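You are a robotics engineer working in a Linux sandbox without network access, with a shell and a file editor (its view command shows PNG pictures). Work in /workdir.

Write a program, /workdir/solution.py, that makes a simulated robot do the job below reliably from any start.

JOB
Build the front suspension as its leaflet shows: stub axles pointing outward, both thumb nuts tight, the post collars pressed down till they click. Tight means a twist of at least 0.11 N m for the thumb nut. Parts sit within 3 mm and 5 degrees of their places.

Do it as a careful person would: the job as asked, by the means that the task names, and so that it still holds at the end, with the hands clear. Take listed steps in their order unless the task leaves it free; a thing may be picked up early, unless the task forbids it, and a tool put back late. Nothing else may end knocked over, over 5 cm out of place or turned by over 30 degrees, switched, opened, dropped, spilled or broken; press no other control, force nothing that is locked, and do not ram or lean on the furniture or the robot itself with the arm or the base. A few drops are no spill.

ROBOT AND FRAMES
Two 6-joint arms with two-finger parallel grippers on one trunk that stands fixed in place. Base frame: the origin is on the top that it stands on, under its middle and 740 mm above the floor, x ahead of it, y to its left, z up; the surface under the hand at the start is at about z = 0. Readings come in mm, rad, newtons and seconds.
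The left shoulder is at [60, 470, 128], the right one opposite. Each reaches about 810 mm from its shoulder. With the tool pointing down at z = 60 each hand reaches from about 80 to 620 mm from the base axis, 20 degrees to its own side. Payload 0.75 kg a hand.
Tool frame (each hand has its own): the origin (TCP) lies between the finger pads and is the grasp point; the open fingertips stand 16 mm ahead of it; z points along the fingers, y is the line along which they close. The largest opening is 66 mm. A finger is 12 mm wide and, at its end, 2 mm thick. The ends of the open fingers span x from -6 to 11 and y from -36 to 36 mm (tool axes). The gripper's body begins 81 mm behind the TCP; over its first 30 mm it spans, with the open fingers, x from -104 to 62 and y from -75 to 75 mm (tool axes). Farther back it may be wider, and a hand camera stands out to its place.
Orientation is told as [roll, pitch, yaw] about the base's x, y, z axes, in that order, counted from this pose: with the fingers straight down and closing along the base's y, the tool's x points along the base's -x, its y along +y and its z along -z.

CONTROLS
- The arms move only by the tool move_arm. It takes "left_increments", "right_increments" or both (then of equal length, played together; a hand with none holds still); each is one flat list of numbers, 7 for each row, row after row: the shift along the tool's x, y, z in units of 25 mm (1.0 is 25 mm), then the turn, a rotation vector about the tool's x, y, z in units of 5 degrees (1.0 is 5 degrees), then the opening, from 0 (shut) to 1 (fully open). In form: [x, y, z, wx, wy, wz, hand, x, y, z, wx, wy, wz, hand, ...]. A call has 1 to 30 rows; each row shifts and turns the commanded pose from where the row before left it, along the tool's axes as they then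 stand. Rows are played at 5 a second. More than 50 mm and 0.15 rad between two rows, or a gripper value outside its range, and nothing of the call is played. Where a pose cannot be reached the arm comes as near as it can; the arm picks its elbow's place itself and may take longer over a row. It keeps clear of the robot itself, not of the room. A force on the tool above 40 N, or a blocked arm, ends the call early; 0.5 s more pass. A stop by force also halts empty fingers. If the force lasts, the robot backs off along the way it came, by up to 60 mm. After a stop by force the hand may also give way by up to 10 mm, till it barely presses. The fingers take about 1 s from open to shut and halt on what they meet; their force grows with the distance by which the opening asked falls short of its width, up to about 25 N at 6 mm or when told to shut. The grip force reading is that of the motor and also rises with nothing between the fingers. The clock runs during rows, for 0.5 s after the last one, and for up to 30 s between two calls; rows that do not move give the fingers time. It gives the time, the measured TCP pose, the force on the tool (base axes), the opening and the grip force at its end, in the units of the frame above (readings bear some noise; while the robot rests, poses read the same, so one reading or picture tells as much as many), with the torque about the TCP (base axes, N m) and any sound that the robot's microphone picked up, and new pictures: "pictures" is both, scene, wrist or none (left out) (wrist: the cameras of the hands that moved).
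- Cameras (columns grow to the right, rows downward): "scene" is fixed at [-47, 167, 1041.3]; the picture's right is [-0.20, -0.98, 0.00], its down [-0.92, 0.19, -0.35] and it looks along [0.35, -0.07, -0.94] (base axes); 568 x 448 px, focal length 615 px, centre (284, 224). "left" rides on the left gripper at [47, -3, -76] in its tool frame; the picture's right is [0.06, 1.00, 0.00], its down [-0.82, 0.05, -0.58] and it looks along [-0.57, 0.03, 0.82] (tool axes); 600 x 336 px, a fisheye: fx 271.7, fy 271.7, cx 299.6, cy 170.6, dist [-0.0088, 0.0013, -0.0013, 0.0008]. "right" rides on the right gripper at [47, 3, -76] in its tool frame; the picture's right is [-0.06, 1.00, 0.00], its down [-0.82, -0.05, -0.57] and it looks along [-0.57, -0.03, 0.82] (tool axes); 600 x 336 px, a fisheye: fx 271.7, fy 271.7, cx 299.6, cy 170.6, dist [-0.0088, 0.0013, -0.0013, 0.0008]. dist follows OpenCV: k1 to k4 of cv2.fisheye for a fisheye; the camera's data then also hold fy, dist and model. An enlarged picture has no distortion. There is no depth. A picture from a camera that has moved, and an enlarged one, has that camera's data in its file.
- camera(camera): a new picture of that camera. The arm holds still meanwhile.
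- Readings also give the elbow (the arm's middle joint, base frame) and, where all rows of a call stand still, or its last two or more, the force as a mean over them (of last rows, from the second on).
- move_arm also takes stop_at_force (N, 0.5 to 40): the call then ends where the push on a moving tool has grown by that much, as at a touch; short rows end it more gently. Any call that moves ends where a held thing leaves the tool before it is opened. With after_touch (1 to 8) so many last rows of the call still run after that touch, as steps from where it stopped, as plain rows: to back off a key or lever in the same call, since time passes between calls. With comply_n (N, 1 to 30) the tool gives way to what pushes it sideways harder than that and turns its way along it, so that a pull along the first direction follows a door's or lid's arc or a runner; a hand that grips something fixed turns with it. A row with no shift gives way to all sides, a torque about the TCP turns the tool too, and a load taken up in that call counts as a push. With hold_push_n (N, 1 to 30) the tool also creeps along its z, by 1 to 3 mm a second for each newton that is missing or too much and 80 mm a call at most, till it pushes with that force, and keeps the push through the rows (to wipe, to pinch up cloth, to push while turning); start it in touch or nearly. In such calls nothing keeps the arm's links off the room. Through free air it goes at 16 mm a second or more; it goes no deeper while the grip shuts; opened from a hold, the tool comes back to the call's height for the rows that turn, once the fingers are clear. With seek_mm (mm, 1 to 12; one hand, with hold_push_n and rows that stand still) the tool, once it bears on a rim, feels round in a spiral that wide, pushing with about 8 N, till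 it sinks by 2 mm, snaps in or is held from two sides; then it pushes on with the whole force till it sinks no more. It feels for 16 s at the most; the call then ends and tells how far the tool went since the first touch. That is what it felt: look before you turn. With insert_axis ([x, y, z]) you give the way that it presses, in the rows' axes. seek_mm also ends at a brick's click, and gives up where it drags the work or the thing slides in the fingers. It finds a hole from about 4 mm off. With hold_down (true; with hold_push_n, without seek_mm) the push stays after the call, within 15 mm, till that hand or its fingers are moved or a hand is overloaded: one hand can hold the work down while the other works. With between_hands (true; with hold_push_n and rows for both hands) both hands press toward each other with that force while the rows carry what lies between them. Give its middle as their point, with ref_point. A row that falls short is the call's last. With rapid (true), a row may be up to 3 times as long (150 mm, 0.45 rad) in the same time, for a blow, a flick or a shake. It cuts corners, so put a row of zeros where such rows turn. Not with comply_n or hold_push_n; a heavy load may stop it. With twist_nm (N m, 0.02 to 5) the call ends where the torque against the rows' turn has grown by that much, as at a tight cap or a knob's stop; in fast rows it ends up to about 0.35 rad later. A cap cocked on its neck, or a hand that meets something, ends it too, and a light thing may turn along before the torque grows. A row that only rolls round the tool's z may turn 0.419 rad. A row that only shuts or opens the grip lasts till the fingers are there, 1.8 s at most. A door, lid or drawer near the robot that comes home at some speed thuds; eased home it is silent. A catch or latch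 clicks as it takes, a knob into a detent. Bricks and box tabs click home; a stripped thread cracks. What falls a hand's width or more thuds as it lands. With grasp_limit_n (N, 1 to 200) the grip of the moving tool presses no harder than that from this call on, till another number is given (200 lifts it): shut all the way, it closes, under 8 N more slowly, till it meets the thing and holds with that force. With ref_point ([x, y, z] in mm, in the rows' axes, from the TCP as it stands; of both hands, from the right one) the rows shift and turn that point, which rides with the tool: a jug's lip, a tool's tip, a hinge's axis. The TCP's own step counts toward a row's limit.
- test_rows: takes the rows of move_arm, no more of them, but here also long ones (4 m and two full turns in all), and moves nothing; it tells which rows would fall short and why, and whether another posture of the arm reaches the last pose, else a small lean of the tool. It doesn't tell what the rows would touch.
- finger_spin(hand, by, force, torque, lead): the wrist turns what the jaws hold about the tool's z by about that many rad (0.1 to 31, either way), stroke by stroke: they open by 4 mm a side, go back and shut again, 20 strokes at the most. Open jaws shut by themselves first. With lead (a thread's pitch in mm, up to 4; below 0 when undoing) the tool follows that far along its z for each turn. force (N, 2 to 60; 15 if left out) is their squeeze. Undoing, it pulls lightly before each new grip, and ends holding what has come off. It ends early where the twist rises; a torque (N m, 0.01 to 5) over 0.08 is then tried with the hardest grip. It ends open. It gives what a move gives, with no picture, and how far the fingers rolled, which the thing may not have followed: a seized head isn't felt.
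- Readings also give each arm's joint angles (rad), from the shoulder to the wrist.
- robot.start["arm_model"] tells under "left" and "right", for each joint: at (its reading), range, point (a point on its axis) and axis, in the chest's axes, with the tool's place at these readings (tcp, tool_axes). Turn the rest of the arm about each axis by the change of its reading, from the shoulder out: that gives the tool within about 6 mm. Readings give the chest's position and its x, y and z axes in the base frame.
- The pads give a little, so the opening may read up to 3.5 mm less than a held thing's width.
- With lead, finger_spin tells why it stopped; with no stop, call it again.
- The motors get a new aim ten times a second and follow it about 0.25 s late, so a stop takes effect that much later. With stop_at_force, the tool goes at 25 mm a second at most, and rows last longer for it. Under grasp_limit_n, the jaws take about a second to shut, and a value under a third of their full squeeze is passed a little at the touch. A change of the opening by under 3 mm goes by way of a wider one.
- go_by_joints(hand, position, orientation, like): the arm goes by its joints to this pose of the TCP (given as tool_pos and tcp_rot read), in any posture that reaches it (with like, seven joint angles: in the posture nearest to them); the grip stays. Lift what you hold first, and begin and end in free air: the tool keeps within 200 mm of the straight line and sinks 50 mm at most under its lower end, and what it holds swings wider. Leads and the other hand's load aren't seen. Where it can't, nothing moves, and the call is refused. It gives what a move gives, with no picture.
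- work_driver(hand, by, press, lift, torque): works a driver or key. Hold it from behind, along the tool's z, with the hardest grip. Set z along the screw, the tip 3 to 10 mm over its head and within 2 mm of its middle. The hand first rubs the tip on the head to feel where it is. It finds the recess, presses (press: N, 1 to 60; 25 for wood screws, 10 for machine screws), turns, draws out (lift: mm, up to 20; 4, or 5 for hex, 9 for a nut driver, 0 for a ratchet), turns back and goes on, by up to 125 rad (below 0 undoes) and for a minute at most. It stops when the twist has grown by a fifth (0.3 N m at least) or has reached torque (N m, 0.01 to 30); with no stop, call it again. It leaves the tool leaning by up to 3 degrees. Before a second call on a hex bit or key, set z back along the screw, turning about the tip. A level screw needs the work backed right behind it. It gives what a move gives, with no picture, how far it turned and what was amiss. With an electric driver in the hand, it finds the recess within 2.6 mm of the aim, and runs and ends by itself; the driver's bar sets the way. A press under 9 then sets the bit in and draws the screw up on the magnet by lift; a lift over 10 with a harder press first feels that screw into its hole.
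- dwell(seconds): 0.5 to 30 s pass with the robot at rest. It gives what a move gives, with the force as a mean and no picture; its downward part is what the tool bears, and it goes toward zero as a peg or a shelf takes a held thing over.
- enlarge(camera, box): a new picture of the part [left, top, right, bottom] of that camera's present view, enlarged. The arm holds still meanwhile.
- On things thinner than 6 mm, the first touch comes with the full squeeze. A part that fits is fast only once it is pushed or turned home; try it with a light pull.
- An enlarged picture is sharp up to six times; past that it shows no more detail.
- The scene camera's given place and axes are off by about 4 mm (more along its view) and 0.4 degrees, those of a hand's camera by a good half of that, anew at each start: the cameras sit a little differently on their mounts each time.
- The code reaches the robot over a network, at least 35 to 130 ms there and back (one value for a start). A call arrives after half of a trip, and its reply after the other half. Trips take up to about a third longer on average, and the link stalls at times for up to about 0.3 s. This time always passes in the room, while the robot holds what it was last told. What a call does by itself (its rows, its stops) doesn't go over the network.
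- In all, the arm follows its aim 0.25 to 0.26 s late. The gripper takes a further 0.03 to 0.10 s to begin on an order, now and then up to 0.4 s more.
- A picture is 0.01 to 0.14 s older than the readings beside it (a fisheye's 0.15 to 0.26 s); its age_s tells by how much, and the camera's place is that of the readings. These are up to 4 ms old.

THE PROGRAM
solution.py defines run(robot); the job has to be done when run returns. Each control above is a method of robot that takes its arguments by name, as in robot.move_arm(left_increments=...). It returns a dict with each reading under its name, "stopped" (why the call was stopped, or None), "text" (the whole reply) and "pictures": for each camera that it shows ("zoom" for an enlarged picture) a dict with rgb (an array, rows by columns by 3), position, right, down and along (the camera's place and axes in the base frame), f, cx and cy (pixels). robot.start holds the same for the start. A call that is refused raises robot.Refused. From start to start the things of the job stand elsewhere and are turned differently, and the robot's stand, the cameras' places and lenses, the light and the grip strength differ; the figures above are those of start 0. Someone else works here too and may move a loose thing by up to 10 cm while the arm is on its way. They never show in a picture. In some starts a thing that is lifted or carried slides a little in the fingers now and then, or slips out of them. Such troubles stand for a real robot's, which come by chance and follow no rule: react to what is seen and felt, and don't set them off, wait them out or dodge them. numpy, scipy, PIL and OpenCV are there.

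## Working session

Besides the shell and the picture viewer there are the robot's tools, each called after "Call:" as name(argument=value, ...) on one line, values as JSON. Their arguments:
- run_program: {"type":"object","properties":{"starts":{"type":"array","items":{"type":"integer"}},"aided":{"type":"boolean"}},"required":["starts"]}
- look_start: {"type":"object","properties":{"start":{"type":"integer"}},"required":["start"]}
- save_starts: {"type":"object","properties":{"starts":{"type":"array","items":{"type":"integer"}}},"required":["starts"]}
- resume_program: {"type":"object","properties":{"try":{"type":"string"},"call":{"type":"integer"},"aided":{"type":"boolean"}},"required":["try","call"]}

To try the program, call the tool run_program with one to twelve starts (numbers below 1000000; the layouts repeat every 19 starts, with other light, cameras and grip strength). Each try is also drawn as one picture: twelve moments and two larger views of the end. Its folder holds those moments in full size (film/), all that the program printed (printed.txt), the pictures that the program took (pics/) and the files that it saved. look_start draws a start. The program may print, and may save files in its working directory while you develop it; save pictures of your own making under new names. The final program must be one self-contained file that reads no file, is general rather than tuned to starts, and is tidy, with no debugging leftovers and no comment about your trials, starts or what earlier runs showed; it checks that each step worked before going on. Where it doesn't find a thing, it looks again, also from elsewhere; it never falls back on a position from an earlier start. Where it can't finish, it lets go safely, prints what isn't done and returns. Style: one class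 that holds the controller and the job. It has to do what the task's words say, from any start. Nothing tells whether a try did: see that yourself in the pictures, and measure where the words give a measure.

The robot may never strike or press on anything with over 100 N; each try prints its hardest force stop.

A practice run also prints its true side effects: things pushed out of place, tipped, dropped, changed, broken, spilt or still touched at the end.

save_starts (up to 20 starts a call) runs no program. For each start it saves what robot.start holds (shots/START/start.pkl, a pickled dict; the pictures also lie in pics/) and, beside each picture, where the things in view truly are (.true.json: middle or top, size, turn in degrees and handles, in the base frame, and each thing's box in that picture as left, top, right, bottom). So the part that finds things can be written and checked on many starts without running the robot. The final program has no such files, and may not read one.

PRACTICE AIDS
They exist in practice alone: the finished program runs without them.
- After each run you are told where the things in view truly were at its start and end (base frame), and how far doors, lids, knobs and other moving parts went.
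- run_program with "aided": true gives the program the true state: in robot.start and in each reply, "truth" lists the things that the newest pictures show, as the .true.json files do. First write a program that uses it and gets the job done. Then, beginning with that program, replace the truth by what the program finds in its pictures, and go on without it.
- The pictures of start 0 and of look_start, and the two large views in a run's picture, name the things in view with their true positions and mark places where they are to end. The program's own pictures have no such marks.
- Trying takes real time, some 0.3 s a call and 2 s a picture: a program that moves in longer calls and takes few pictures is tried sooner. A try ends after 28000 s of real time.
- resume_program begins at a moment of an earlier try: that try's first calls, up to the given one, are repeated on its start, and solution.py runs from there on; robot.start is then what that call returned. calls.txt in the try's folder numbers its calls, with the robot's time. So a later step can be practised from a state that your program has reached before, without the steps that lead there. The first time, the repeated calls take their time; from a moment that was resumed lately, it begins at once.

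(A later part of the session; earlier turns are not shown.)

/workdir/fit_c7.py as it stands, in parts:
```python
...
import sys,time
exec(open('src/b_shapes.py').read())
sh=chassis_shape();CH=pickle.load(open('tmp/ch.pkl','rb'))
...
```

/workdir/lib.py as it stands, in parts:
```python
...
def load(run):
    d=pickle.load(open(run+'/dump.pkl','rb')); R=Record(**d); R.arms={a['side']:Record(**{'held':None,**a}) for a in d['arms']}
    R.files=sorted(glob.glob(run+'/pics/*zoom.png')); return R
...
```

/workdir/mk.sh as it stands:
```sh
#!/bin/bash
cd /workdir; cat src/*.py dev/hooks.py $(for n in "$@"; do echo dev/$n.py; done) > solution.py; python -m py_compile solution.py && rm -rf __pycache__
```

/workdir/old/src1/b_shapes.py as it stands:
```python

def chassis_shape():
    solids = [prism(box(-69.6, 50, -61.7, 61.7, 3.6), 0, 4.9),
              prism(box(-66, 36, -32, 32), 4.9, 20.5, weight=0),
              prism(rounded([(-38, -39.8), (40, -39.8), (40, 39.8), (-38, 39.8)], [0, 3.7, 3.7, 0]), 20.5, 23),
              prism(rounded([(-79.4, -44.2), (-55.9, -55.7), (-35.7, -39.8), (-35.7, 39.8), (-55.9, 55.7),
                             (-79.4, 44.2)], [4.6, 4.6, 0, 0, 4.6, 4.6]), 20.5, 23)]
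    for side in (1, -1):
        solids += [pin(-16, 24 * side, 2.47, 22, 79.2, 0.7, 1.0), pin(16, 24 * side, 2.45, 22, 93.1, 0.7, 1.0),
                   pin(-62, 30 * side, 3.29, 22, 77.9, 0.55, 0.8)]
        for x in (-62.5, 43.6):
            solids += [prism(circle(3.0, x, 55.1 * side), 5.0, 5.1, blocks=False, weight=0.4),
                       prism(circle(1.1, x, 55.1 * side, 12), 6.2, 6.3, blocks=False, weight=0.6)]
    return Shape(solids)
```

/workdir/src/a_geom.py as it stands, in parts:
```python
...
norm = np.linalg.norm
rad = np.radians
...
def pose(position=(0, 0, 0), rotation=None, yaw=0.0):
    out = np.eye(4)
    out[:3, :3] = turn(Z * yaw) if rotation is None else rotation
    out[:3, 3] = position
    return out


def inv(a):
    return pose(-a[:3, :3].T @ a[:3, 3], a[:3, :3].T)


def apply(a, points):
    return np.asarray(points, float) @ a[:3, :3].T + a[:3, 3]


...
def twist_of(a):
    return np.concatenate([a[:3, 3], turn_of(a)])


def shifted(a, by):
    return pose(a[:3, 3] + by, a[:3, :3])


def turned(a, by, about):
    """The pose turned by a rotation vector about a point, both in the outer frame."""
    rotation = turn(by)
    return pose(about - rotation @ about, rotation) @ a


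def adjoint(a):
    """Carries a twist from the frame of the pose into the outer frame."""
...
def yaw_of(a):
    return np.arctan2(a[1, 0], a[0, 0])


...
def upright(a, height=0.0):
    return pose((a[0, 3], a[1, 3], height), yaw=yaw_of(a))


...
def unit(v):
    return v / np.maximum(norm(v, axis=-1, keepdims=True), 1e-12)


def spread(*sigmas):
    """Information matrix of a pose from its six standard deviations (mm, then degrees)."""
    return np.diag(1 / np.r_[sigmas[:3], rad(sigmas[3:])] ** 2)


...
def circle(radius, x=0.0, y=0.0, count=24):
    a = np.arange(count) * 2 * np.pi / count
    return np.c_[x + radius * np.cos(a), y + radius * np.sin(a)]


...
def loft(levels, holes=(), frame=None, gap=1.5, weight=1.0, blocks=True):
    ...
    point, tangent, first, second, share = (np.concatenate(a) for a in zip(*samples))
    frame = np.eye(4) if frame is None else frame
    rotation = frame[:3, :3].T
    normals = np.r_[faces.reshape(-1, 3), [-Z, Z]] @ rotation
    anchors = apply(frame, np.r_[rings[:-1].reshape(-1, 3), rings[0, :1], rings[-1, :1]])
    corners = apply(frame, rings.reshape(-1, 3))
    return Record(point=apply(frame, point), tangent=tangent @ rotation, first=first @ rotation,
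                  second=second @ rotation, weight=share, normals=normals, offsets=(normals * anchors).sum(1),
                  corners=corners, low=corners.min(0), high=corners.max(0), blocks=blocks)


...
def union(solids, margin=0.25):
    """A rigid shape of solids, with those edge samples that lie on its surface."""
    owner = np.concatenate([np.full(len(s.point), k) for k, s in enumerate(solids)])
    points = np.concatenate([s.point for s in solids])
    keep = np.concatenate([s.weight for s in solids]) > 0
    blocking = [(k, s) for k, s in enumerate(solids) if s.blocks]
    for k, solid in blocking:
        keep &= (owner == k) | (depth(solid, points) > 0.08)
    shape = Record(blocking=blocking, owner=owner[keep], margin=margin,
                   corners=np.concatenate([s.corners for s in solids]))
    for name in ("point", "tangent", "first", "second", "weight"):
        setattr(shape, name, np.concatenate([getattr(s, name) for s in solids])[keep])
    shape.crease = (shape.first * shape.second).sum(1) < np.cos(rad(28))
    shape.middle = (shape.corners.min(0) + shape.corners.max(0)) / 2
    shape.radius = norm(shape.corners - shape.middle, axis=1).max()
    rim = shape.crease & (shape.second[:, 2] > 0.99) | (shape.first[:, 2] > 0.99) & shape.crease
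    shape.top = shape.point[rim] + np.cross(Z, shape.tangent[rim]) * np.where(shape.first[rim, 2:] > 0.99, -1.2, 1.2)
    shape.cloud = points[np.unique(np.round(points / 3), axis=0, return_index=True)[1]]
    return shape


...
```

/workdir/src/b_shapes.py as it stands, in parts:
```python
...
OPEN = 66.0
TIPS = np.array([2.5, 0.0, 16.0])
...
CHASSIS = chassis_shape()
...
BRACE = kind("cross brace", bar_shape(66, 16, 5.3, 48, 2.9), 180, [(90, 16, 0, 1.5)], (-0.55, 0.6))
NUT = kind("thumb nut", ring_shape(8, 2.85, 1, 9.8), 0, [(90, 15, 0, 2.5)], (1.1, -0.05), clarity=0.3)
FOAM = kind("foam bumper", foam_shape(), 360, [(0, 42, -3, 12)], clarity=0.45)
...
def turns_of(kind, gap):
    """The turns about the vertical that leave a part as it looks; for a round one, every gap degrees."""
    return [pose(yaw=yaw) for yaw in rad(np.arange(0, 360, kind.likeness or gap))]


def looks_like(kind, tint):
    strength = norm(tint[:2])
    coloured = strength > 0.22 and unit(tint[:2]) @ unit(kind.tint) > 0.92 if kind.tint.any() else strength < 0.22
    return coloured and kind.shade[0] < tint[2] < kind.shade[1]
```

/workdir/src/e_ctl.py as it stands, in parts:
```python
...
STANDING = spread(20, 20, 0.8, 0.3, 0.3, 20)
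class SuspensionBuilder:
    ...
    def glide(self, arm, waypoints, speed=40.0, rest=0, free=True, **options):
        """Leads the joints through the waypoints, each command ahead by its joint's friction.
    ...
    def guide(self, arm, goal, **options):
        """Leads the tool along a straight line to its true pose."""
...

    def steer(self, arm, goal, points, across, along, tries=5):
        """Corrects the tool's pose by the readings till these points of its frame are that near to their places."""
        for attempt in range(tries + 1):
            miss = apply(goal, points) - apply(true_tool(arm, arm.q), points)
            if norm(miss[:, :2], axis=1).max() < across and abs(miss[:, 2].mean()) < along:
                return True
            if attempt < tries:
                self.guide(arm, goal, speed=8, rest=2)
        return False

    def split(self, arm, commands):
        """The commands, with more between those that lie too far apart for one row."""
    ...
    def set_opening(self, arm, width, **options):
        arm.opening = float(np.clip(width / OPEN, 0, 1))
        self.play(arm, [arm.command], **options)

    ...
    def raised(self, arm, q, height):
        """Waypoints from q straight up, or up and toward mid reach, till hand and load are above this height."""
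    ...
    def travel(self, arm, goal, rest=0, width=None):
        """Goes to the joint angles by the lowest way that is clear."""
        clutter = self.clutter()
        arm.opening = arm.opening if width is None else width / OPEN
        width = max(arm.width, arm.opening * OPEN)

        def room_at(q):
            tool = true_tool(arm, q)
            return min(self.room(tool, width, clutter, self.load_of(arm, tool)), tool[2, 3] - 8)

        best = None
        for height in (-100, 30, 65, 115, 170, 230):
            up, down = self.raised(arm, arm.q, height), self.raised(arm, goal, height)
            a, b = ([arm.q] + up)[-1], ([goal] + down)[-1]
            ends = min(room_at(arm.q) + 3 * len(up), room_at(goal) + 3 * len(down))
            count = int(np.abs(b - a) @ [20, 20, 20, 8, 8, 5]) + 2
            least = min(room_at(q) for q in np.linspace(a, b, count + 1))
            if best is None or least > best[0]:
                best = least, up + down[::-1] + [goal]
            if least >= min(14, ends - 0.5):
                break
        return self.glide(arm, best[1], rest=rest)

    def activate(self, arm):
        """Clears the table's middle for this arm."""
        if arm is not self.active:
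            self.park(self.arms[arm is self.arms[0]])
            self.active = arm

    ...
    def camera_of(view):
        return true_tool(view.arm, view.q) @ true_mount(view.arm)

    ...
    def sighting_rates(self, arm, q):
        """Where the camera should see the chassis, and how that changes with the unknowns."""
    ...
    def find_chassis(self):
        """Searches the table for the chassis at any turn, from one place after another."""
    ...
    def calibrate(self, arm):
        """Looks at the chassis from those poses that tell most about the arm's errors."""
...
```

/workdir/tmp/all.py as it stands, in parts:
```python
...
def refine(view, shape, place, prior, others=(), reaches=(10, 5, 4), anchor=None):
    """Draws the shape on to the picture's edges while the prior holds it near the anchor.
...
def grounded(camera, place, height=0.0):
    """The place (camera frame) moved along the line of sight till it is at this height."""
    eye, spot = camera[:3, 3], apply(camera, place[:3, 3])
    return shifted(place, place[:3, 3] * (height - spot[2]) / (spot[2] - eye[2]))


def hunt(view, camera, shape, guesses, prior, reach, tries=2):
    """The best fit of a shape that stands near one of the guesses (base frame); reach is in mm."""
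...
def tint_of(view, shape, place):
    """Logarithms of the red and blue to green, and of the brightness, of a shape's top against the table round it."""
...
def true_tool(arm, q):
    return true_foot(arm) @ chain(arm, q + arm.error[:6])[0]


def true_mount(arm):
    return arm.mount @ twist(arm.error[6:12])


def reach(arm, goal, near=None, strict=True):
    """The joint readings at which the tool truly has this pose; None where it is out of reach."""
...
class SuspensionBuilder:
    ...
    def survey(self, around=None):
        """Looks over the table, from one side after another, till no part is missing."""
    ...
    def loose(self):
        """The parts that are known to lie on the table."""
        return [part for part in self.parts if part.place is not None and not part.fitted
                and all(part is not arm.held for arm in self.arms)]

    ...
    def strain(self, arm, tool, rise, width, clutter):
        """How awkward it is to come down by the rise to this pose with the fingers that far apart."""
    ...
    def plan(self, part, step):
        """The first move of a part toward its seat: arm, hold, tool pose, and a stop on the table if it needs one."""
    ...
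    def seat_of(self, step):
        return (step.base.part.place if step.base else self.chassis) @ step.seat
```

```bash
cd /workdir && python - <<'E'
import re
p='src/a_geom.py'; s=open(p).read()
s=s.replace("""corners=corners, low=corners.min(0), high=corners.max(0), blocks=blocks)""","""corners=corners, low=corners.min(0), high=corners.max(0), blocks=blocks,
                  holes={(x, y, 0.0) for x, y, *_ in holes})""")
s=s.replace("""                   corners=np.concatenate([s.corners for s in solids]))
""","""                   corners=np.concatenate([s.corners for s in solids]),
                   holes=np.array([hole for s in solids for hole in s.holes]))
""")
open(p,'w').write(s)
p='src/b_shapes.py'; s=open(p).read()
s=s.replace("[(90, 15, 0, 2.5)]","[(90, 15, -TIPS[0], 2.5)]")
open(p,'w').write(s)
p='src/e_ctl.py'; s=open(p).read()
s=s.replace("for height in (-100, 30, 65, 115, 170, 230):","near = norm((true_tool(arm, goal) - true_tool(arm, arm.q))[:2, 3]) < 30\n        for height in (-100, 30, 65, 115, 170, 230)[0 if near else 2:]:")
open(p,'w').write(s)
E
cat > src/h_job.py <<'E'

    # ------------------------------------------------------------ picking up and putting down

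    def inspect(self, arm, part):
        """Measures a loose part's place in a close picture; tells whether it is there."""
        kind = part.kind
        view = self.look(arm, surround(kind, part.place, 8))
        camera = self.camera_of(view)
        guesses = [turned(part.place, Z * rad(yaw), apply(part.place, kind.middle))
                   for yaw in ((0, -7, 7) if kind.likeness else (0,))]
        fit = hunt(view, camera, kind.shape, guesses, STANDING, 9)
        good = fit.quality > 0.8 * kind.clarity and looks_like(kind, tint_of(view, kind.shape, fit.place))
        self.note('inspect', kind.name, fit.quality, tint_of(view, kind.shape, fit.place), twist_of(inv(part.place) @ camera @ fit.place) * [1, 1, 1, 57, 57, 57])
        if good:
            part.place = upright(camera @ grounded(camera, fit.place))
        return good

    def pick(self, part, move):
        """Takes a part from the table as planned; tells whether it is in the hand."""
        arm, hold = move.arm, move.hold
        self.activate(arm)
        grip = inv(move.tool) @ part.place
        low = reach(arm, move.tool)
        self.travel(arm, self.raised(arm, low, part.kind.height + 35)[-1], rest=3, width=min(OPEN, hold.width + 30))
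        if not self.inspect(arm, part):
            part.place = None
            return False
        tool = part.place @ inv(grip)
        arm.opening = (hold.width + 11) / OPEN
        self.guide(arm, shifted(tool, Z * hold.clear), speed=15, rest=2)
        self.steer(arm, shifted(tool, Z * hold.clear), TIPS[None], 0.8, 1.5, tries=2)
        self.guide(arm, tool, speed=6, rest=2, free=False)
        self.steer(arm, tool, TIPS[None], 0.8, 0.7, tries=2, free=False)
        self.set_opening(arm, 0)
        self.note('grasp', arm.width, twist_of(inv(tool) @ true_tool(arm, arm.q)) * [1, 1, 1, 57, 57, 57], self.reply[arm.side + '_gripper_force'])
        middle = apply(inv(grip), TIPS)
        arm.grip = shifted(grip, (apply(inv(true_tool(arm, arm.q)) @ part.place, middle) - TIPS) * [1, 0, 1])
        arm.held = part
        self.glide(arm, self.raised(arm, arm.q, 25), speed=12, rest=3)
        self.sight_grip(self.look(arm, surround(part.kind, true_tool(arm, arm.q) @ arm.grip, 5)))
        return True

    def sight_grip(self, view):
        """Measures how the part sits in the fingers."""
        arm = view.arm
        kind, back = arm.held.kind, inv(true_mount(arm))
        to_tool = adjoint(pose(-TIPS) @ arm.grip)
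        prior = to_tool.T @ spread(1.5, 0.4, 0.8, 1.0, 2.5, 1.0) @ to_tool
        fit = refine(view, kind.shape, back @ arm.grip, prior, view.fingers, (20, 12, 7, 5, 4))
        self.note('grip', kind.name, fit.quality, fit.count, to_tool @ twist_of(inv(back @ arm.grip) @ fit.place) * [1, 1, 1, 57, 57, 57])
        arm.grip = inv(back) @ fit.place
        return fit.quality

    def let_go(self, arm, rise):
        """Opens the fingers a little and lifts them straight off the part."""
        part = arm.held
        part.place = true_tool(arm, arm.q) @ arm.grip
        self.set_opening(arm, arm.width + 7)
        arm.held = None
        self.glide(arm, self.raised(arm, arm.q, rise), speed=12, rest=3)

    def put_down(self, arm, place):
        part = arm.held
        tool = place @ inv(arm.grip)
        self.travel(arm, self.raised(arm, reach(arm, tool, strict=False), 15)[-1], rest=2)
        self.guide(arm, shifted(tool, -Z), speed=5, rest=2, free=False)
        self.let_go(arm, part.kind.height + 15)
        part.place = upright(part.place)

    # ------------------------------------------------------------ fitting

    def sight_seat(self, view, step):
        """The seat's place as this picture shows it."""
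        arm, camera = view.arm, self.camera_of(view)
        back = inv(camera)
        held = [(arm.held.kind.shape, inv(true_mount(arm)) @ arm.grip)] if arm.held else []
        built = [part for part in self.parts if part.fitted]
        others = view.fingers + held + [(part.kind.shape, back @ part.place) for part in built]
        fit = refine(view, CHASSIS, back @ self.chassis, spread(.6, .6, .5, .2, .2, .25), others, (10, 6, 4, 4))
        drift = camera @ fit.place @ inv(self.chassis)
        self.note('chassis', fit.quality, fit.count, twist_of(inv(back @ self.chassis) @ fit.place) * [1, 1, 1, 57, 57, 57])
        if step.base:
            base = step.base.part
            others = view.fingers + held + [(part.kind.shape, back @ drift @ part.place) for part in built if part is not base]
            fit = refine(view, base.kind.shape, back @ drift @ base.place, spread(.3, .3, .3, .4, .4, 1), others, (10, 6, 4, 4))
            self.note('base', fit.quality, fit.count, twist_of(inv(back @ drift @ base.place) @ fit.place) * [1, 1, 1, 57, 57, 57])
            base.place = inv(drift) @ camera @ fit.place
        return drift @ self.seat_of(step)

    def engage(self, arm, tool):
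        """Brings the holes over the pins' tips at this pose of the tool and a little way on to them."""
        holes = apply(arm.grip, arm.held.kind.shape.holes)
        for offset in [(0, 0), *circle(1.0, count=6), *circle(2.0, count=10)]:
            goal = shifted(tool, [*offset, 0])
            self.guide(arm, shifted(goal, Z * 6), speed=8, rest=2)
            self.guide(arm, shifted(goal, Z * 3), speed=8, rest=2)
            self.steer(arm, shifted(goal, Z * 2.5), holes, 0.4, 1.2, tries=4)
            before = (apply(true_tool(arm, arm.q), holes) - apply(tool, holes)).ravel()
            self.guide(arm, shifted(goal, -Z * 5), speed=3, rest=2, free=False)
            after = apply(true_tool(arm, arm.q), holes) - apply(tool, holes)
            self.note('engage', before, after.ravel(), self.reply[arm.side + '_mean force'])
            if after[:, 2].mean() < -3:
                return True
        return False

    def mount(self, arm, step):
        """Threads the part in the hand on to its pins and lowers it to its seat."""
        part, clutter = arm.held, self.clutter()
        kind, seat = part.kind, self.seat_of(step)
        spin = min(turns_of(kind, 10), key=lambda spin: self.strain(arm, seat @ spin @ inv(arm.grip), step.entry + 6,
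                                                                    arm.width + 3, clutter))
        tool = seat @ spin @ inv(arm.grip)
        hover = shifted(tool, Z * (step.entry + 10) - 10 * unit(tool[:3, 0] * [1, 1, 0]))
        q = reach(arm, hover)
        if q is None:
            q = reach(arm, shifted(tool, Z * (step.entry + 6)), strict=False)
        self.travel(arm, q, rest=3)
        self.sight_grip(self.look(arm, surround(kind, true_tool(arm, arm.q) @ arm.grip, 5)))
        seat = self.sight_seat(self.look(arm, np.r_[apply(self.chassis, CHASSIS.corners), apply(seat, kind.shape.corners)]), step)
        tool = seat @ spin @ inv(arm.grip)
        if not self.engage(arm, shifted(tool, Z * step.entry)):
            raise RuntimeError(f"the {kind.name} does not go on")
        if kind is NUT:
            return self.tighten(arm, step, tool)
        self.guide(arm, shifted(tool, -Z * 2), speed=4, rest=2, free=False)
        self.note('down', twist_of(inv(seat @ spin) @ true_tool(arm, arm.q) @ arm.grip) * [1, 1, 1, 57, 57, 57], self.reply[arm.side + '_mean force'])
        self.let_go(arm, seat[2, 3] + step.entry + 8)
        part.place, part.fitted, step.part = self.seat_of(step) @ spin, True, part
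        self.check(arm, step)

    def check(self, arm, step):
        part = step.part
        view = self.look(arm, surround(part.kind, part.place, 12))
        back = inv(self.camera_of(view))
        others = view.fingers + [(other.kind.shape, back @ other.place) for other in self.parts if other.fitted and other is not part]
        fit = refine(view, part.kind.shape, back @ part.place, spread(1, 1, 1, 1, 1, 2), others, (14, 8, 5, 4))
        self.note('check', fit.quality, fit.count, twist_of(inv(back @ part.place) @ fit.place) * [1, 1, 1, 57, 57, 57])

    def do(self, step):
        for attempt in range(6):
            if not any(part.kind is step.kind for part in self.loose()):
                self.survey()
            seat = self.seat_of(step)
            part = min((part for part in self.loose() if part.kind is step.kind), key=lambda part: norm(part.place[:3, 3] - seat[:3, 3]))
            move = self.plan(part, step)
            where = part.place[:3, 3]
            self.note('plan', step.kind.name, where, move.arm.side, move.cost, move.stop is not None)
            if not self.pick(part, move):
                self.survey(where)
            elif move.stop is not None:
                self.put_down(move.arm, move.stop)
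            else:
                return self.mount(move.arm, step)
E
cat >> src/b_shapes.py <<'E'

def surround(kind, place, margin):
    """Points that enclose a part at this place with a margin."""
    return np.concatenate([apply(place, kind.shape.corners) + margin * way for way in (X, -X, Y, -Y)])

E
python - <<'E'
p='/workdir/src/e_ctl.py'; s=open(p).read()
s=s.replace("def steer(self, arm, goal, points, across, along, tries=5):","def steer(self, arm, goal, points, across, along, tries=5, free=True):").replace("self.guide(arm, goal, speed=8, rest=2)\n        return False","self.guide(arm, goal, speed=8, rest=2, free=free)\n        return False")
open(p,'w').write(s)
E
cat > dev/hooks.py <<'E'

import pickle, time, os, glob
np.set_printoptions(precision=2, suppress=True, linewidth=250)
LOG = open('log.txt', 'w')
T0 = time.time()
def say(*a):
    print('%4.0f %3.0f c%d v%d' % (B.reply['time_s'], time.process_time(), B.robot.n, len(B.views) - 1), *['%.2f' % x if isinstance(x, float) else x for x in a], file=LOG, flush=True)
class Counter:
    def __init__(self, robot): self.r, self.n, self.start, self.Refused = robot, 0, robot.start, robot.Refused
    def __getattr__(self, name):
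        def f(**a):
            self.n += 1
            return getattr(self.r, name)(**a)
        return f
class Dev(SuspensionBuilder):
    views = []
    tag = ''
    def note(self, *a): say(*a)
    def look(self, arm, points=None, frame=None):
        v = super().look(arm, points, frame)
        v.n = len(self.views)
        self.views.append(dict(side=arm.side, q=v.q, f=v.f, centre=v.centre, width=arm.width, tag=self.tag, error=arm.error.copy(),
                               held=arm.held and arm.held.kind.name, grip=arm.grip, chassis=self.chassis, call=self.robot.n,
                               parts=[(p.kind.name, p.place, p.fitted) for p in self.parts]))
        return v
    def call(self, control, **a):
        r = super().call(control, **a)
        if r['stopped'] or 'out of reach' in r['text']: say('STOP', control, r['stopped'], [l for l in r['text'].split('\n') if 'reach' in l])
        snd = [l for l in r['text'].split('\n') if any(w in l.lower() for w in ('sound', 'click', 'thud', 'crack', 'microph', 'heard'))]
        if snd: say('SOUND', snd, {k: v for k, v in r.items() if 'sound' in k})
        return r
    def state(self):
        ix = lambda x, L: next((k for k, y in enumerate(L) if y is x), None)
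        return dict(arms=[{**a.__dict__, 'held': ix(a.held, self.parts)} for a in self.arms], chassis=self.chassis, cov=self.covariance,
                    sight=[(a.side, q, p, w) for a, q, p, w in self.sightings], parts=[{k: v for k, v in p.__dict__.items() if k != 'kind'} for p in self.parts],
                    steps=[ix(s.part, self.parts) for s in self.steps], active=ix(self.active, self.arms))
    def save(self):
        os.makedirs('st', exist_ok=True); pickle.dump(self.state(), open('st/%d.pkl' % self.robot.n, 'wb')); say('SAVED')
    def restore(self, f):
        d = pickle.load(open(f, 'rb')); self.robot.n = int(os.path.basename(f)[:-4])
        self.arms = [Record(**{**a, 'held': None if a['held'] is None else self.parts[a['held']]}) for a in d['arms']]
        self.chassis, self.covariance = d['chassis'], d['cov']
        self.sightings = [(self.arms[s == 'right'], q, p, w) for s, q, p, w in d['sight']]
        for p, e in zip(self.parts, d['parts']): p.__dict__.update(e)
        for s, k in zip(self.steps, d['steps']): s.part = None if k is None else self.parts[k]
        self.active = None if d['active'] is None else self.arms[d['active']]
    def dump(self):
        pickle.dump(dict(views=self.views, arms=[{k: v for k, v in a.__dict__.items() if k != 'held'} for a in self.arms], chassis=self.chassis,
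                         sight=[(a.side, q, p, w) for a, q, p, w in self.sightings]), open('dump.pkl', 'wb'))
    def report(self):
        for arm in self.arms:
            say(arm.side, 'off', np.degrees(arm.error[:6]), 'cam', arm.error[6:9], np.degrees(arm.error[9:12]), 'foot', arm.error[12:15], np.degrees(arm.error[15:]))
        say('chassis', self.chassis[:2, 3], np.degrees(yaw_of(self.chassis)))
        E = np.array([twist_of(inv(self.sighting_rates(a, q)[0]) @ p) for a, q, p, w in self.sightings])
        say('resid', np.sqrt((E ** 2).mean(0)) * [1, 1, 1, 57, 57, 57], 'max', abs(E[:, :3]).max())
def main(robot, body, state=None):
    global B
    if state:
        start = robot.start; robot.start = pickle.load(open('/workdir/shots/0/start.pkl', 'rb'))
    B = Dev(Counter(robot))
    if state:
        B.restore(state); B.reply = robot.start = start
    try:
        body(B)
    finally:
        B.dump(); print('wall %.0f cpu %.0f' % (time.time() - T0, time.process_time()))
E
cat > dev/x_build.py <<'E'
def body(b):
    b.find_chassis()
    for arm in b.arms: b.calibrate(arm)
    b.report(); b.tag = 'survey'
    b.survey(); say('missing', [p.kind.name for p in b.parts if p.place is None]); b.tag = ''
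    for step in b.steps[:11]:
        b.save(); b.do(step)
    b.save()
def run(robot): main(robot, body)
E
./mk.sh x_build; tail -5 src/b_shapes.py
```

```text
def surround(kind, place, margin):
    """Points that enclose a part at this place with a margin."""
    return np.concatenate([apply(place, kind.shape.corners) + margin * way for way in (X, -X, Y, -Y)])
```

Call:
run_program(starts=[35,31,22,36])

```text
start 35: the program ran to its end; ended at 540 s after 308 calls; force stops 0; side effects: none; picture: runs/014_start35/film.png
truly, at the start (base frame, mm): riser block middle [206.0, 287.0, 4.0], turned -76.0 degrees; lower wishbone middle [1.0, 191.0, 23.0], turned -138.0 degrees; left steering block middle [230.0, 382.0, 9.0], turned -46.0 degrees; kingpin spring middle [357.0, 27.0, 6.0], turned 178.0 degrees; upper wishbone middle [118.0, 224.0, 4.0], turned 56.0 degrees; riser block middle [197.0, -184.0, 4.0], turned 3.0 degrees; lower wishbone middle [111.0, -167.0, 23.0], turned 139.0 degrees; right steering block middle [422.0, -262.0, 9.0], turned 113.0 degrees; kingpin spring middle [301.0, -81.0, 6.0], turned -81.0 degrees; upper wishbone middle [257.0, -282.0, 4.0], turned -80.0 degrees; cross brace middle [299.0, -157.0, 4.0], turned 109.0 degrees; foam bumper middle [256.0, 193.0, 11.0], turned -95.0 degrees; bumper plate middle [362.0, -135.0, 4.0], turned 104.0 degrees; thumb nut middle [67.0, 31.0, 6.0], turned -64.0 degrees; post collar middle [165.0, 95.0, 5.0], turned -70.0 degrees; thumb nut middle [99.0, -76.0, 6.0], turned -41.0 degrees
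truly, at the end (base frame, mm): riser block middle [267.0, -14.0, 27.0], turned -90.0 degrees; lower wishbone middle [267.0, -43.0, 53.0], turned -90.0 degrees; left steering block middle [279.0, 100.0, 46.0], turned -88.0 degrees; kingpin spring middle [266.0, 92.0, 57.0], turned -112.0 degrees; upper wishbone middle [267.0, 63.0, 69.0], turned 90.0 degrees; riser block middle [267.0, 34.0, 27.0], turned -90.0 degrees; lower wishbone middle [267.0, 63.0, 53.0], turned 90.0 degrees; right steering block middle [279.0, -80.0, 46.0], turned -91.0 degrees; kingpin spring middle [267.0, -73.0, 57.0], turned 14.0 degrees; upper wishbone middle [267.0, -43.0, 69.0], turned -90.0 degrees; cross brace middle [283.0, 10.0, 78.0], turned 90.0 degrees; foam bumper middle [256.0, 193.0, 11.0], turned -95.0 degrees; bumper plate middle [362.0, -135.0, 4.0], turned 104.0 degrees; thumb nut middle [67.0, 31.0, 6.0], turned -64.0 degrees; post collar middle [165.0, 95.0, 5.0], turned -70.0 degrees; thumb nut middle [99.0, -76.0, 6.0], turned -41.0 degrees
wall 727 cpu 55

start 31: the program ran to its end; ended at 758 s after 418 calls; force stops 0; side effects: none; picture: runs/014_start31/film.png
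truly, at the start (base frame, mm): riser block middle [189.0, 200.0, 4.0], turned 78.0 degrees; lower wishbone middle [162.0, 340.0, 23.0], turned 136.0 degrees; left steering block middle [262.0, -137.0, 9.0], turned -90.0 degrees; kingpin spring middle [79.0, 53.0, 6.0], turned 128.0 degrees; upper wishbone middle [329.0, 237.0, 4.0], turned 110.0 degrees; riser block middle [409.0, -201.0, 4.0], turned -30.0 degrees; lower wishbone middle [62.0, -160.0, 23.0], turned -88.0 degrees; right steering block middle [204.0, -216.0, 9.0], turned 76.0 degrees; kingpin spring middle [208.0, -4.0, 6.0], turned -140.0 degrees; upper wishbone middle [280.0, -236.0, 4.0], turned -119.0 degrees; cross brace middle [535.0, -204.0, 4.0], turned -178.0 degrees; foam bumper middle [312.0, 365.0, 11.0], turned -67.0 degrees; bumper plate middle [369.0, -125.0, 4.0], turned 155.0 degrees; thumb nut middle [135.0, 45.0, 6.0], turned 78.0 degrees; post collar middle [166.0, 80.0, 5.0], turned -66.0 degrees; thumb nut middle [98.0, -85.0, 6.0], turned -63.0 degrees
truly, at the end (base frame, mm): riser block middle [317.0, 84.0, 27.0], turned 90.0 degrees; lower wishbone middle [317.0, 113.0, 53.0], turned 90.0 degrees; left steering block middle [329.0, 150.0, 46.0], turned -90.0 degrees; kingpin spring middle [316.0, -22.0, 57.0], turned -178.0 degrees; upper wishbone middle [317.0, 113.0, 69.0], turned 90.0 degrees; riser block middle [317.0, 36.0, 27.0], turned 89.0 degrees; lower wishbone middle [317.0, 7.0, 53.0], turned -90.0 degrees; right steering block middle [329.0, -30.0, 46.0], turned -90.0 degrees; kingpin spring middle [317.0, 142.0, 58.0], turned 168.0 degrees; upper wishbone middle [317.0, 7.0, 69.0], turned -90.0 degrees; cross brace middle [333.0, 60.0, 78.0], turned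 -90.0 degrees; foam bumper middle [312.0, 365.0, 11.0], turned -67.0 degrees; bumper plate middle [369.0, -125.0, 4.0], turned 155.0 degrees; thumb nut middle [135.0, 45.0, 6.0], turned 78.0 degrees; post collar middle [166.0, 80.0, 5.0], turned -66.0 degrees; thumb nut middle [98.0, -85.0, 6.0], turned -63.0 degrees
wall 944 cpu 56

start 22: the program ran to its end; ended at 626 s after 344 calls; force stops 0; side effects: none; picture: runs/014_start22/film.png
truly, at the start (base frame, mm): riser block middle [71.0, 107.0, 4.0], turned -134.0 degrees; lower wishbone middle [190.0, 304.0, 23.0], turned 120.0 degrees; left steering block middle [211.0, 170.0, 9.0], turned 136.0 degrees; kingpin spring middle [157.0, -76.0, 6.0], turned 51.0 degrees; upper wishbone middle [309.0, 198.0, 4.0], turned 107.0 degrees; riser block middle [84.0, -50.0, 4.0], turned 19.0 degrees; lower wishbone middle [75.0, -149.0, 23.0], turned 34.0 degrees; right steering block middle [260.0, -275.0, 9.0], turned -74.0 degrees; kingpin spring middle [390.0, 121.0, 6.0], turned -22.0 degrees; upper wishbone middle [348.0, -251.0, 4.0], turned -69.0 degrees; cross brace middle [387.0, -87.0, 4.0], turned 75.0 degrees; foam bumper middle [490.0, 351.0, 11.0], turned 145.0 degrees; bumper plate middle [273.0, -105.0, 4.0], turned -35.0 degrees; thumb nut middle [213.0, 25.0, 6.0], turned 5.0 degrees; post collar middle [207.0, -91.0, 5.0], turned -90.0 degrees; thumb nut middle [190.0, -156.0, 6.0], turned -121.0 degrees
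truly, at the end (base frame, mm): riser block middle [317.0, -13.0, 27.0], turned -90.0 degrees; lower wishbone middle [317.0, 63.0, 53.0], turned 90.0 degrees; left steering block middle [329.0, 100.0, 46.0], turned -90.0 degrees; kingpin spring middle [317.0, -73.0, 58.0], turned 105.0 degrees; upper wishbone middle [317.0, 63.0, 69.0], turned 90.0 degrees; riser block middle [317.0, 34.0, 27.0], turned 90.0 degrees; lower wishbone middle [317.0, -43.0, 53.0], turned -90.0 degrees; right steering block middle [329.0, -80.0, 46.0], turned -90.0 degrees; kingpin spring middle [317.0, 92.0, 57.0], turned -101.0 degrees; upper wishbone middle [317.0, -43.0, 69.0], turned -90.0 degrees; cross brace middle [333.0, 10.0, 78.0], turned 90.0 degrees; foam bumper middle [490.0, 351.0, 11.0], turned 145.0 degrees; bumper plate middle [273.0, -105.0, 4.0], turned -35.0 degrees; thumb nut middle [213.0, 25.0, 6.0], turned 5.0 degrees; post collar middle [207.0, -91.0, 5.0], turned -90.0 degrees; thumb nut middle [190.0, -156.0, 6.0], turned -121.0 degrees
wall 782 cpu 59

start 36: the program crashed; ended at 1073 s after 501 calls; force stops 0; side effects: none; picture: runs/014_start36/film.png
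truly, at the start (base frame, mm): riser block middle [292.0, -101.0, 4.0], turned -30.0 degrees; lower wishbone middle [302.0, 179.0, 23.0], turned 18.0 degrees; left steering block middle [160.0, 298.0, 9.0], turned 106.0 degrees; kingpin spring middle [255.0, 103.0, 6.0], turned 5.0 degrees; upper wishbone middle [377.0, 322.0, 4.0], turned 100.0 degrees; riser block middle [142.0, -146.0, 4.0], turned 89.0 degrees; lower wishbone middle [174.0, -289.0, 23.0], turned -175.0 degrees; right steering block middle [396.0, -131.0, 9.0], turned -83.0 degrees; kingpin spring middle [548.0, -241.0, 6.0], turned -148.0 degrees; upper wishbone middle [387.0, -246.0, 4.0], turned -114.0 degrees; cross brace middle [264.0, -182.0, 4.0], turned 162.0 degrees; foam bumper middle [475.0, 402.0, 11.0], turned -60.0 degrees; bumper plate middle [475.0, -343.0, 4.0], turned 43.0 degrees; thumb nut middle [151.0, 34.0, 6.0], turned 158.0 degrees; post collar middle [187.0, 92.0, 5.0], turned -68.0 degrees; thumb nut middle [343.0, -131.0, 6.0], turned -61.0 degrees
truly, at the end (base frame, mm): riser block middle [367.0, 34.0, 27.0], turned -90.0 degrees; lower wishbone middle [367.0, 63.0, 53.0], turned 90.0 degrees; left steering block middle [379.0, 100.0, 46.0], turned -91.0 degrees; kingpin spring middle [367.0, 93.0, 58.0], turned -35.0 degrees; upper wishbone middle [377.0, 322.0, 4.0], turned 100.0 degrees; riser block middle [367.0, -13.0, 27.0], turned 90.0 degrees; lower wishbone middle [367.0, -43.0, 53.0], turned -90.0 degrees; right steering block middle [379.0, -80.0, 46.0], turned -91.0 degrees; kingpin spring middle [525.0, -192.0, 6.0], turned -161.0 degrees; upper wishbone middle [387.0, -246.0, 4.0], turned -114.0 degrees; cross brace middle [264.0, -182.0,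 4.0], turned 162.0 degrees; foam bumper middle [475.0, 402.0, 11.0], turned -60.0 degrees; bumper plate middle [475.0, -343.0, 4.0], turned 43.0 degrees; thumb nut middle [151.0, 34.0, 6.0], turned 158.0 degrees; post collar middle [187.0, 92.0, 5.0], turned -68.0 degrees; thumb nut middle [343.0, -131.0, 6.0], turned -61.0 degrees
wall 1371 cpu 266
Traceback (most recent call last):
  File "solution.py", line 1366, in run
    def run(robot): main(robot, body)
                    ~~~~^^^^^^^^^^^^^
  File "solution.py", line 1355, in main
    body(B)
    ~~~~^^^
  File "solution.py", line 1364, in body
    b.save(); b.do(step)
              ~~~~^^^^^^
  File "solution.py", line 1282, in do
    part = min((part for part in self.loose() if part.kind is step.kind), key=lambda part: norm(part.place[:3, 3] - seat[:3, 3]))
ValueError: min() iterable argument is empty
```

```bash
cd /workdir && cat runs/014_start35/log.txt | cut -c1-190
```

```text
  69  10 c28 v12 left off [-0.08  0.37  0.05 -0.99  1.19 -0.52] cam [-0.68  0.51 -2.16] [ 0.34 -0.04 -0.02] foot [-0.07  0.33 -0.95] [ 0.39 -0.74]
  69  10 c28 v12 right off [-0.27  0.14 -0.16  1.85 -0.36  1.65] cam [-0.63 -0.38  2.64] [-0.02  0.01  0.03] foot [ 0.07 -0.33 -0.74] [ 0.09 -0.23]
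  69  10 c28 v12 chassis [266.43  12.67] 0.34
  69  10 c28 v12 resid [0.13 0.16 0.2  0.06 0.08 0.04] max 0.40
 109  33 c42 v18 missing []
 109  33 c42 v18 SAVED
 109  33 c42 v18 plan riser block [ 198.04 -182.16    0.  ] right 0.00 False
 114  33 c44 v19 inspect riser block 0.68 [ 0.28 -1.04 -0.66] [-0.19  0.18 -0.11 -0.03  0.07  0.  ]
 124  33 c51 v19 grasp 13.10 [-0.61 -0.87 -1.75  0.42 -0.31  0.3 ] 33.30
 126  33 c53 v20 grip riser block 0.68 238.30 [-0.05 -0.03  0.05 -0.33  0.48  0.54]
 130  33 c55 v21 grip riser block 0.64 238.24 [ 0.06  0.05 -0.31 -0.31  0.15 -0.06]
 130  33 c56 v22 chassis 0.83 579.62 [ 0.32 -0.09  0.01 -0.13 -0.05  0.  ]
 141  33 c63 v22 engage [-0.24 -0.23  4.23 -0.24 -0.19  4.35] [-0.24  0.31 -3.82 -0.24  0.34 -3.73] [7.51, 19.97, 2.89]
 146  33 c64 v22 down [ 0.18  0.27  0.05  0.48 -0.06 -0.13] [-0.84, -1.76, 7.1]
 150  34 c67 v23 check 0.64 312.49 [ 0.49  0.27  0.67  0.   -0.23  0.02]
 150  34 c67 v23 SAVED
 150  34 c67 v23 plan riser block [203.  290.1   0. ] left 0.00 False
 157  34 c70 v24 inspect riser block 0.57 [ 0.24 -0.84 -0.06] [-0.12 -0.4   0.15 -0.05 -0.07  0.14]
 166  34 c76 v24 grasp 13.10 [ 0.23  0.3  -0.02  0.15  0.22 -0.02] 32.80
 168  34 c78 v25 grip riser block 0.67 237.46 [ 0.07  0.03 -0.05 -0.07 -0.17 -0.41]
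 172  35 c80 v26 grip riser block 0.66 237.41 [ 0.1  -0.03 -0.12  0.08  0.23 -0.  ]
 172  35 c81 v27 chassis 0.86 591.33 [ 0.01 -0.15  0.04 -0.01 -0.1   0.07]
 179  35 c86 v27 engage [-0.05  0.31  1.94 -0.05  0.35  1.9 ] [-0.1  -0.31 -4.2  -0.1  -0.25 -4.23] [6.02, -13.81, 2.75]
 184  35 c87 v27 down [ 0.02  0.01  0.71  0.05 -0.14 -0.14] [0.82, -2.24, 6.23]
 188  35 c90 v28 check 0.65 312.61 [ 0.63  0.11  0.81 -0.04 -0.25 -0.16]
 188  35 c90 v28 SAVED
 188  35 c90 v28 plan lower wishbone [ 133.72 -184.76    0.  ] right 0.00 False
 194  35 c93 v29 inspect lower wishbone 0.49 [ 0.02  0.   -1.32] [-0.21  0.04  0.01 -0.13  0.05  0.12]
 202  35 c98 v29 grasp 13.10 [-0.29 -1.15  0.64  0.25 -0.16  0.13] 32.50
 204  35 c100 v30 grip lower wishbone 0.54 405.61 [-0.09  0.09 -0.01 -0.34  0.26 -0.12]
 208  36 c102 v31 grip lower wishbone 0.50 386.05 [-0.24 -0.28  0.24  0.9  -0.52 -0.15]
 208  36 c103 v32 chassis 0.83 651.63 [ 0.32 -0.47 -0.07 -0.04 -0.12  0.01]
 216  36 c108 v32 engage [-0.23  0.25  2.91 -0.23  0.27  2.86] [-0.42 -0.5  -4.79 -0.42 -0.52 -4.84] [8.59, 22.1, 3.14]
 220  36 c109 v32 down [ 0.21 -0.31  0.15  0.1  -0.16  0.15] [1.79, 4.86, 11.75]
 224  36 c112 v33 check 0.48 661.56 [ 0.41 -0.24 -0.24 -0.91 -0.23  0.05]
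 224  36 c112 v33 SAVED
 224  36 c112 v33 plan lower wishbone [ 21.57 211.75   0.  ] left 0.00 False
 231  37 c115 v34 inspect lower wishbone 0.59 [ 0.    0.02 -0.7 ] [ 0.42  1.19 -0.19  0.12  0.04 -0.04]
 240  37 c121 v34 grasp 13.10 [-0.4  -0.04  0.54 -0.23 -0.07  0.12] 32.60
 242  37 c123 v35 grip lower wishbone 0.58 391.45 [-0.31 -0.02  0.39  0.43  0.26 -0.21]
 246  37 c125 v36 grip lower wishbone 0.53 390.69 [-0.13  0.1   0.19 -0.33 -0.4  -0.23]
 246  37 c126 v37 chassis 0.85 529.74 [-0.18  0.23  0.24  0.08 -0.03  0.  ]
 254  37 c131 v37 engage [ 0.33 -0.16  2.31  0.33 -0.19  2.29] [ 0.06 -0.28 -3.87  0.06 -0.14 -3.95] [6.64, -15.18, 2.5]
 258  37 c132 v37 down [ 0.02  0.5   0.5   0.    0.01 -0.24] [1.91, -1.31, 4.65]
 262  37 c135 v38 check 0.49 657.14 [ 0.09  0.35  0.37  0.16  0.1  -0.27]
 262  37 c135 v38 SAVED
 262  37 c135 v38 plan left steering block [224.45 371.05   0.  ] left 0.84 False
 266  38 c137 v39 inspect left steering block 0.03 [ 0.01 -0.01 -0.22] [ 8.2  -0.61  0.13 -0.   -0.01  9.75]
 270  44 c139 v40 plan left steering block [202.46 320.2    0.  ] left 0.84 False
 279  44 c141 v41 inspect left steering block 0.49 [ 0.91 -0.52 -0.7 ] [-0.37 -0.21  0.33 -0.    0.06  0.88]
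 289  44 c148 v41 grasp 13.30 [ 0.44  0.1   0.16 -0.14 -0.02 -0.32] 32.60
 291  44 c150 v42 grip left steering block 0.48 247.68 [-0.16  0.03 -0.23  0.25  0.2   0.16]
 295  45 c152 v43 grip left steering block 0.43 247.96 [ 0.06 -0.04 -0.21 -0.32 -0.36  0.12]
 295  45 c153 v44 chassis 0.50 254.97 [-0.07 -0.64  0.02 -0.03 -0.06  0.05]
 295  45 c153 v44 base 0.66 233.86 [-0.08  0.14 -0.1  -0.15 -0.08 -0.32]
 305  45 c160 v44 engage [0.08 1.19 1.  ] [ 0.53 -0.11 -1.26] [0.19, 0.97, 8.17]
 312  45 c165 v44 engage [ 1.15 -0.22  2.4 ] [ 0.61 -0.5  -1.62] [2.26, -5.91, 14.42]
 322  45 c172 v44 engage [0.38 0.24 3.59] [ 0.85  0.62 -3.85] [0.6, -2.17, 5.41]
 325  45 c173 v44 down [ 0.77 -0.14 -0.05 -0.23  0.05 -0.25] [1.52, -1.51, 4.78]
 328  45 c176 v45 check 0.51 387.91 [ 0.57 -0.45 -0.18 -1.27 -0.1   0.38]
 328  45 c176 v45 SAVED
 328  45 c176 v45 plan right steering block [ 437.74 -261.75    0.  ] right 0.90 False
 336  46 c179 v46 inspect right steering block 0.52 [ 0.78 -0.31 -0.27] [-0.22 -0.18  0.49  0.12  0.24 -0.82]
 344  46 c185 v46 grasp 13.30 [-0.19 -0.61 -0.27  0.09 -0.02 -0.01] 32.90
 346  46 c187 v47 grip right steering block 0.52 314.75 [ 0.1  -0.03 -0.81  0.02  0.37  0.08]
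 356  46 c190 v48 grip right steering block 0.47 315.60 [ 0.07  0.   -0.11  0.01 -0.16 -0.04]
 356  46 c191 v49 chassis 0.80 350.46 [ 0.25  0.05 -0.01  0.05  0.01 -0.14]
 356  46 c191 v49 base 0.56 376.99 [ 0.11  0.08  0.02 -0.09  0.15 -0.28]
 365  46 c197 v49 engage [-0.12 -0.07  3.03] [ 0.59 -0.69 -3.48] [1.25, 2.72, 4.12]
 368  46 c198 v49 down [-0.47  0.02 -0.57 -0.1   0.11  0.17] [0.92, 2.89, 4.11]
 371  46 c201 v50 check 0.52 401.80 [ 0.31  0.06 -1.46  1.19  0.15 -0.65]
 371  46 c201 v50 SAVED
 371  47 c201 v50 plan kingpin spring [356.65  28.97   0.  ] left 0.00 False
 383  48 c204 v51 inspect kingpin spring 0.38 [ 0.01 -0.01  0.06] [ 0.16  1.9   0.28 -0.14 -0.02 -6.73]
 390  48 c209 v51 grasp 10.70 [ 0.89 -1.06  1.19  0.03  0.16  0.07] 33.40
 392  48 c211 v52 grip kingpin spring 0.40 97.03 [-0.87  0.12  0.04 -0.91 -4.36  0.03]
 397  48 c213 v53 grip kingpin spring 0.50 98.51 [ 0.29  0.09 -0.83  0.05 -0.91 -0.06]
 397  48 c214 v54 chassis 0.64 345.37 [-0.1   0.19  0.18  0.03 -0.07 -0.  ]
 397  48 c214 v54 base 0.50 277.23 [ 0.18 -0.2   0.02 -0.03 -0.14 -0.11]
 407  48 c221 v54 engage [-0.39 -0.47  1.9 ] [ 0.06  0.23 -5.58] [1.63, -1.89, 4.27]
 410  48 c222 v54 down [-1.09 -0.33 -0.42 -0.18 -0.   -0.12] [1.77, -3.64, 8.31]
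 412  49 c225 v55 check 0.57 87.11 [-0.25  0.83 -0.34  0.06  0.52 -0.31]
 412  49 c225 v55 SAVED
 412  49 c225 v55 plan kingpin spring [301.56 -78.31   0.  ] right 1.80 False
 420  50 c228 v56 inspect kingpin spring 0.35 [-0.04  0.02  0.02] [-0.59 -0.24 -0.15  0.05 -0.01  3.21]
 425  50 c231 v56 grasp 10.90 [-0.58  0.37  0.29  0.04  0.03 -0.25] 33.50
 427  50 c233 v57 grip kingpin spring 0.42 96.69 [-0.82 -0.09  0.26 -0.05 -3.71 -0.  ]
 432  50 c235 v58 grip kingpin spring 0.51 95.21 [-0.9   0.05  1.21  0.72 -2.1   0.09]
 432  50 c236 v59 chassis 0.67 372.25 [ 0.45  0.17  0.    0.11  0.01 -0.09]
 432  50 c236 v59 base 0.59 161.69 [-0.04  0.16 -0.06 -0.37  0.16  0.53]
 437  50 c239 v59 engage [0.05 0.22 3.11] [ 0.45  0.28 -3.58] [1.42, 2.94, 4.15]
 440  50 c240 v59 down [ 0.21 -0.48 -1.39 -0.04 -0.02 -0.17] [1.31, 2.71, 4.32]
 442  50 c243 v60 check 0.59 92.31 [-0.74  0.21 -0.92  0.17 -0.12 -0.05]
 442  50 c243 v60 SAVED
 442  51 c243 v60 plan upper wishbone [100.16 200.64   0.  ] left 0.00 False
 449  51 c246 v61 inspect upper wishbone 0.56 [ 0.05 -0.05  0.05] [-1.2   0.12  0.17 -0.2   0.14 -0.18]
 455  51 c250 v61 grasp 13.10 [-0.19  0.29  0.62 -0.21 -0.03 -0.15] 33.10
 457  51 c252 v62 grip upper wishbone 0.55 299.98 [ 0.    0.09 -0.48 -0.65  0.95 -0.  ]
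 460  52 c254 v63 grip upper wishbone 0.58 299.56 [-0.02  0.02 -0.04 -0.2  -0.04 -0.25]
 460  52 c255 v64 chassis 0.82 296.04 [-0.2   0.04  0.14 -0.06 -0.07  0.04]
 460  52 c255 v64 base 0.47 395.28 [ 0.31 -0.07  0.09 -0.38  0.08  0.47]
 471  52 c262 v64 engage [-0.07 -0.38  2.13 -0.07 -0.42  2.19  0.02 -0.4   1.87] [-0.39 -0.37 -4.95 -0.39 -0.25 -5.05 -0.6  -0.31 -4.89] [-0.33, -1.73, 4.03]
 473  52 c263 v64 down [-0.26 -0.72  1.09  0.22 -0.03 -0.25] [0.25, -1.44, 8.79]
 476  52 c266 v65 check 0.47 573.43 [-0.31 -0.29  0.94 -1.33  0.22 -0.03]
 476  52 c266 v65 SAVED
 476  52 c266 v65 plan upper wishbone [ 254.  -250.7    0. ] right 0.00 False
 482  53 c269 v66 inspect upper wishbone 0.54 [ 0.03 -0.04  0.14] [ 0.59  0.27  0.77 -0.17 -0.05  0.07]
 489  53 c273 v66 grasp 13.10 [ 0.39  0.04 -0.22 -0.15 -0.05 -0.24] 33.30
 491  53 c275 v67 grip upper wishbone 0.57 307.19 [ 0.41 -0.12 -0.77  1.    0.77  0.1 ]
 494  53 c277 v68 grip upper wishbone 0.57 307.74 [ 0.13  0.07 -0.29  0.1   0.49  0.02]
 494  53 c278 v69 chassis 0.84 272.01 [-0.   -0.25  0.23 -0.01 -0.01 -0.05]
 494  53 c278 v69 base 0.42 384.86 [-0.26 -0.14  0.1   0.09 -0.03 -0.12]
 502  53 c283 v69 engage [-0.3   0.26  3.64 -0.29  0.17  3.72 -0.13  0.21  3.63] [-0.22  0.47 -3.36 -0.22  0.4  -3.5  -0.09  0.44 -3.95] [3.41, 7.15, 2.93]
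 504  53 c284 v69 down [ 0.53 -0.16  1.37 -0.2  -0.01 -0.22] [-0.43, 0.62, 7.25]
 508  54 c287 v70 check 0.41 612.64 [ 0.42 -0.    0.46 -1.19 -0.4  -0.28]
 508  54 c287 v70 SAVED
 508  54 c287 v70 plan cross brace [ 299.74 -153.64    0.  ] right 0.00 False
 514  54 c289 v71 inspect cross brace 0.62 [-0.67  0.64 -0.48] [-0.09 -0.07  0.14 -0.02  0.03 -0.2 ]
 518  54 c292 v71 grasp 15.40 [ 0.4   0.6   1.16  0.13  0.   -0.22] 32.90
 520  54 c294 v72 grip cross brace 0.65 329.08 [ 0.42  0.01 -0.16  0.03 -0.03  0.09]
 524  55 c296 v73 grip cross brace 0.64 328.81 [ 0.14 -0.01 -0.18  0.02  0.37  0.06]
 524  55 c297 v74 chassis 0.75 473.61 [ 0.22 -0.28  0.12  0.03 -0.02 -0.1 ]
 535  55 c304 v74 engage [0.11 0.35 4.9  0.18 0.35 5.17] [ 0.03 -0.43 -6.56  0.1  -0.43 -6.58] [1.3, 3.55, 4.35]
 537  55 c305 v74 down [ 0.37 -0.46  0.23 -0.14 -0.31 -0.1 ] [0.66, 3.17, 9.37]
 540  55 c308 v75 check 0.53 377.14 [ 0.4  -0.27  0.42  0.25  0.75 -0.37]
 540  55 c308 v75 SAVED
```

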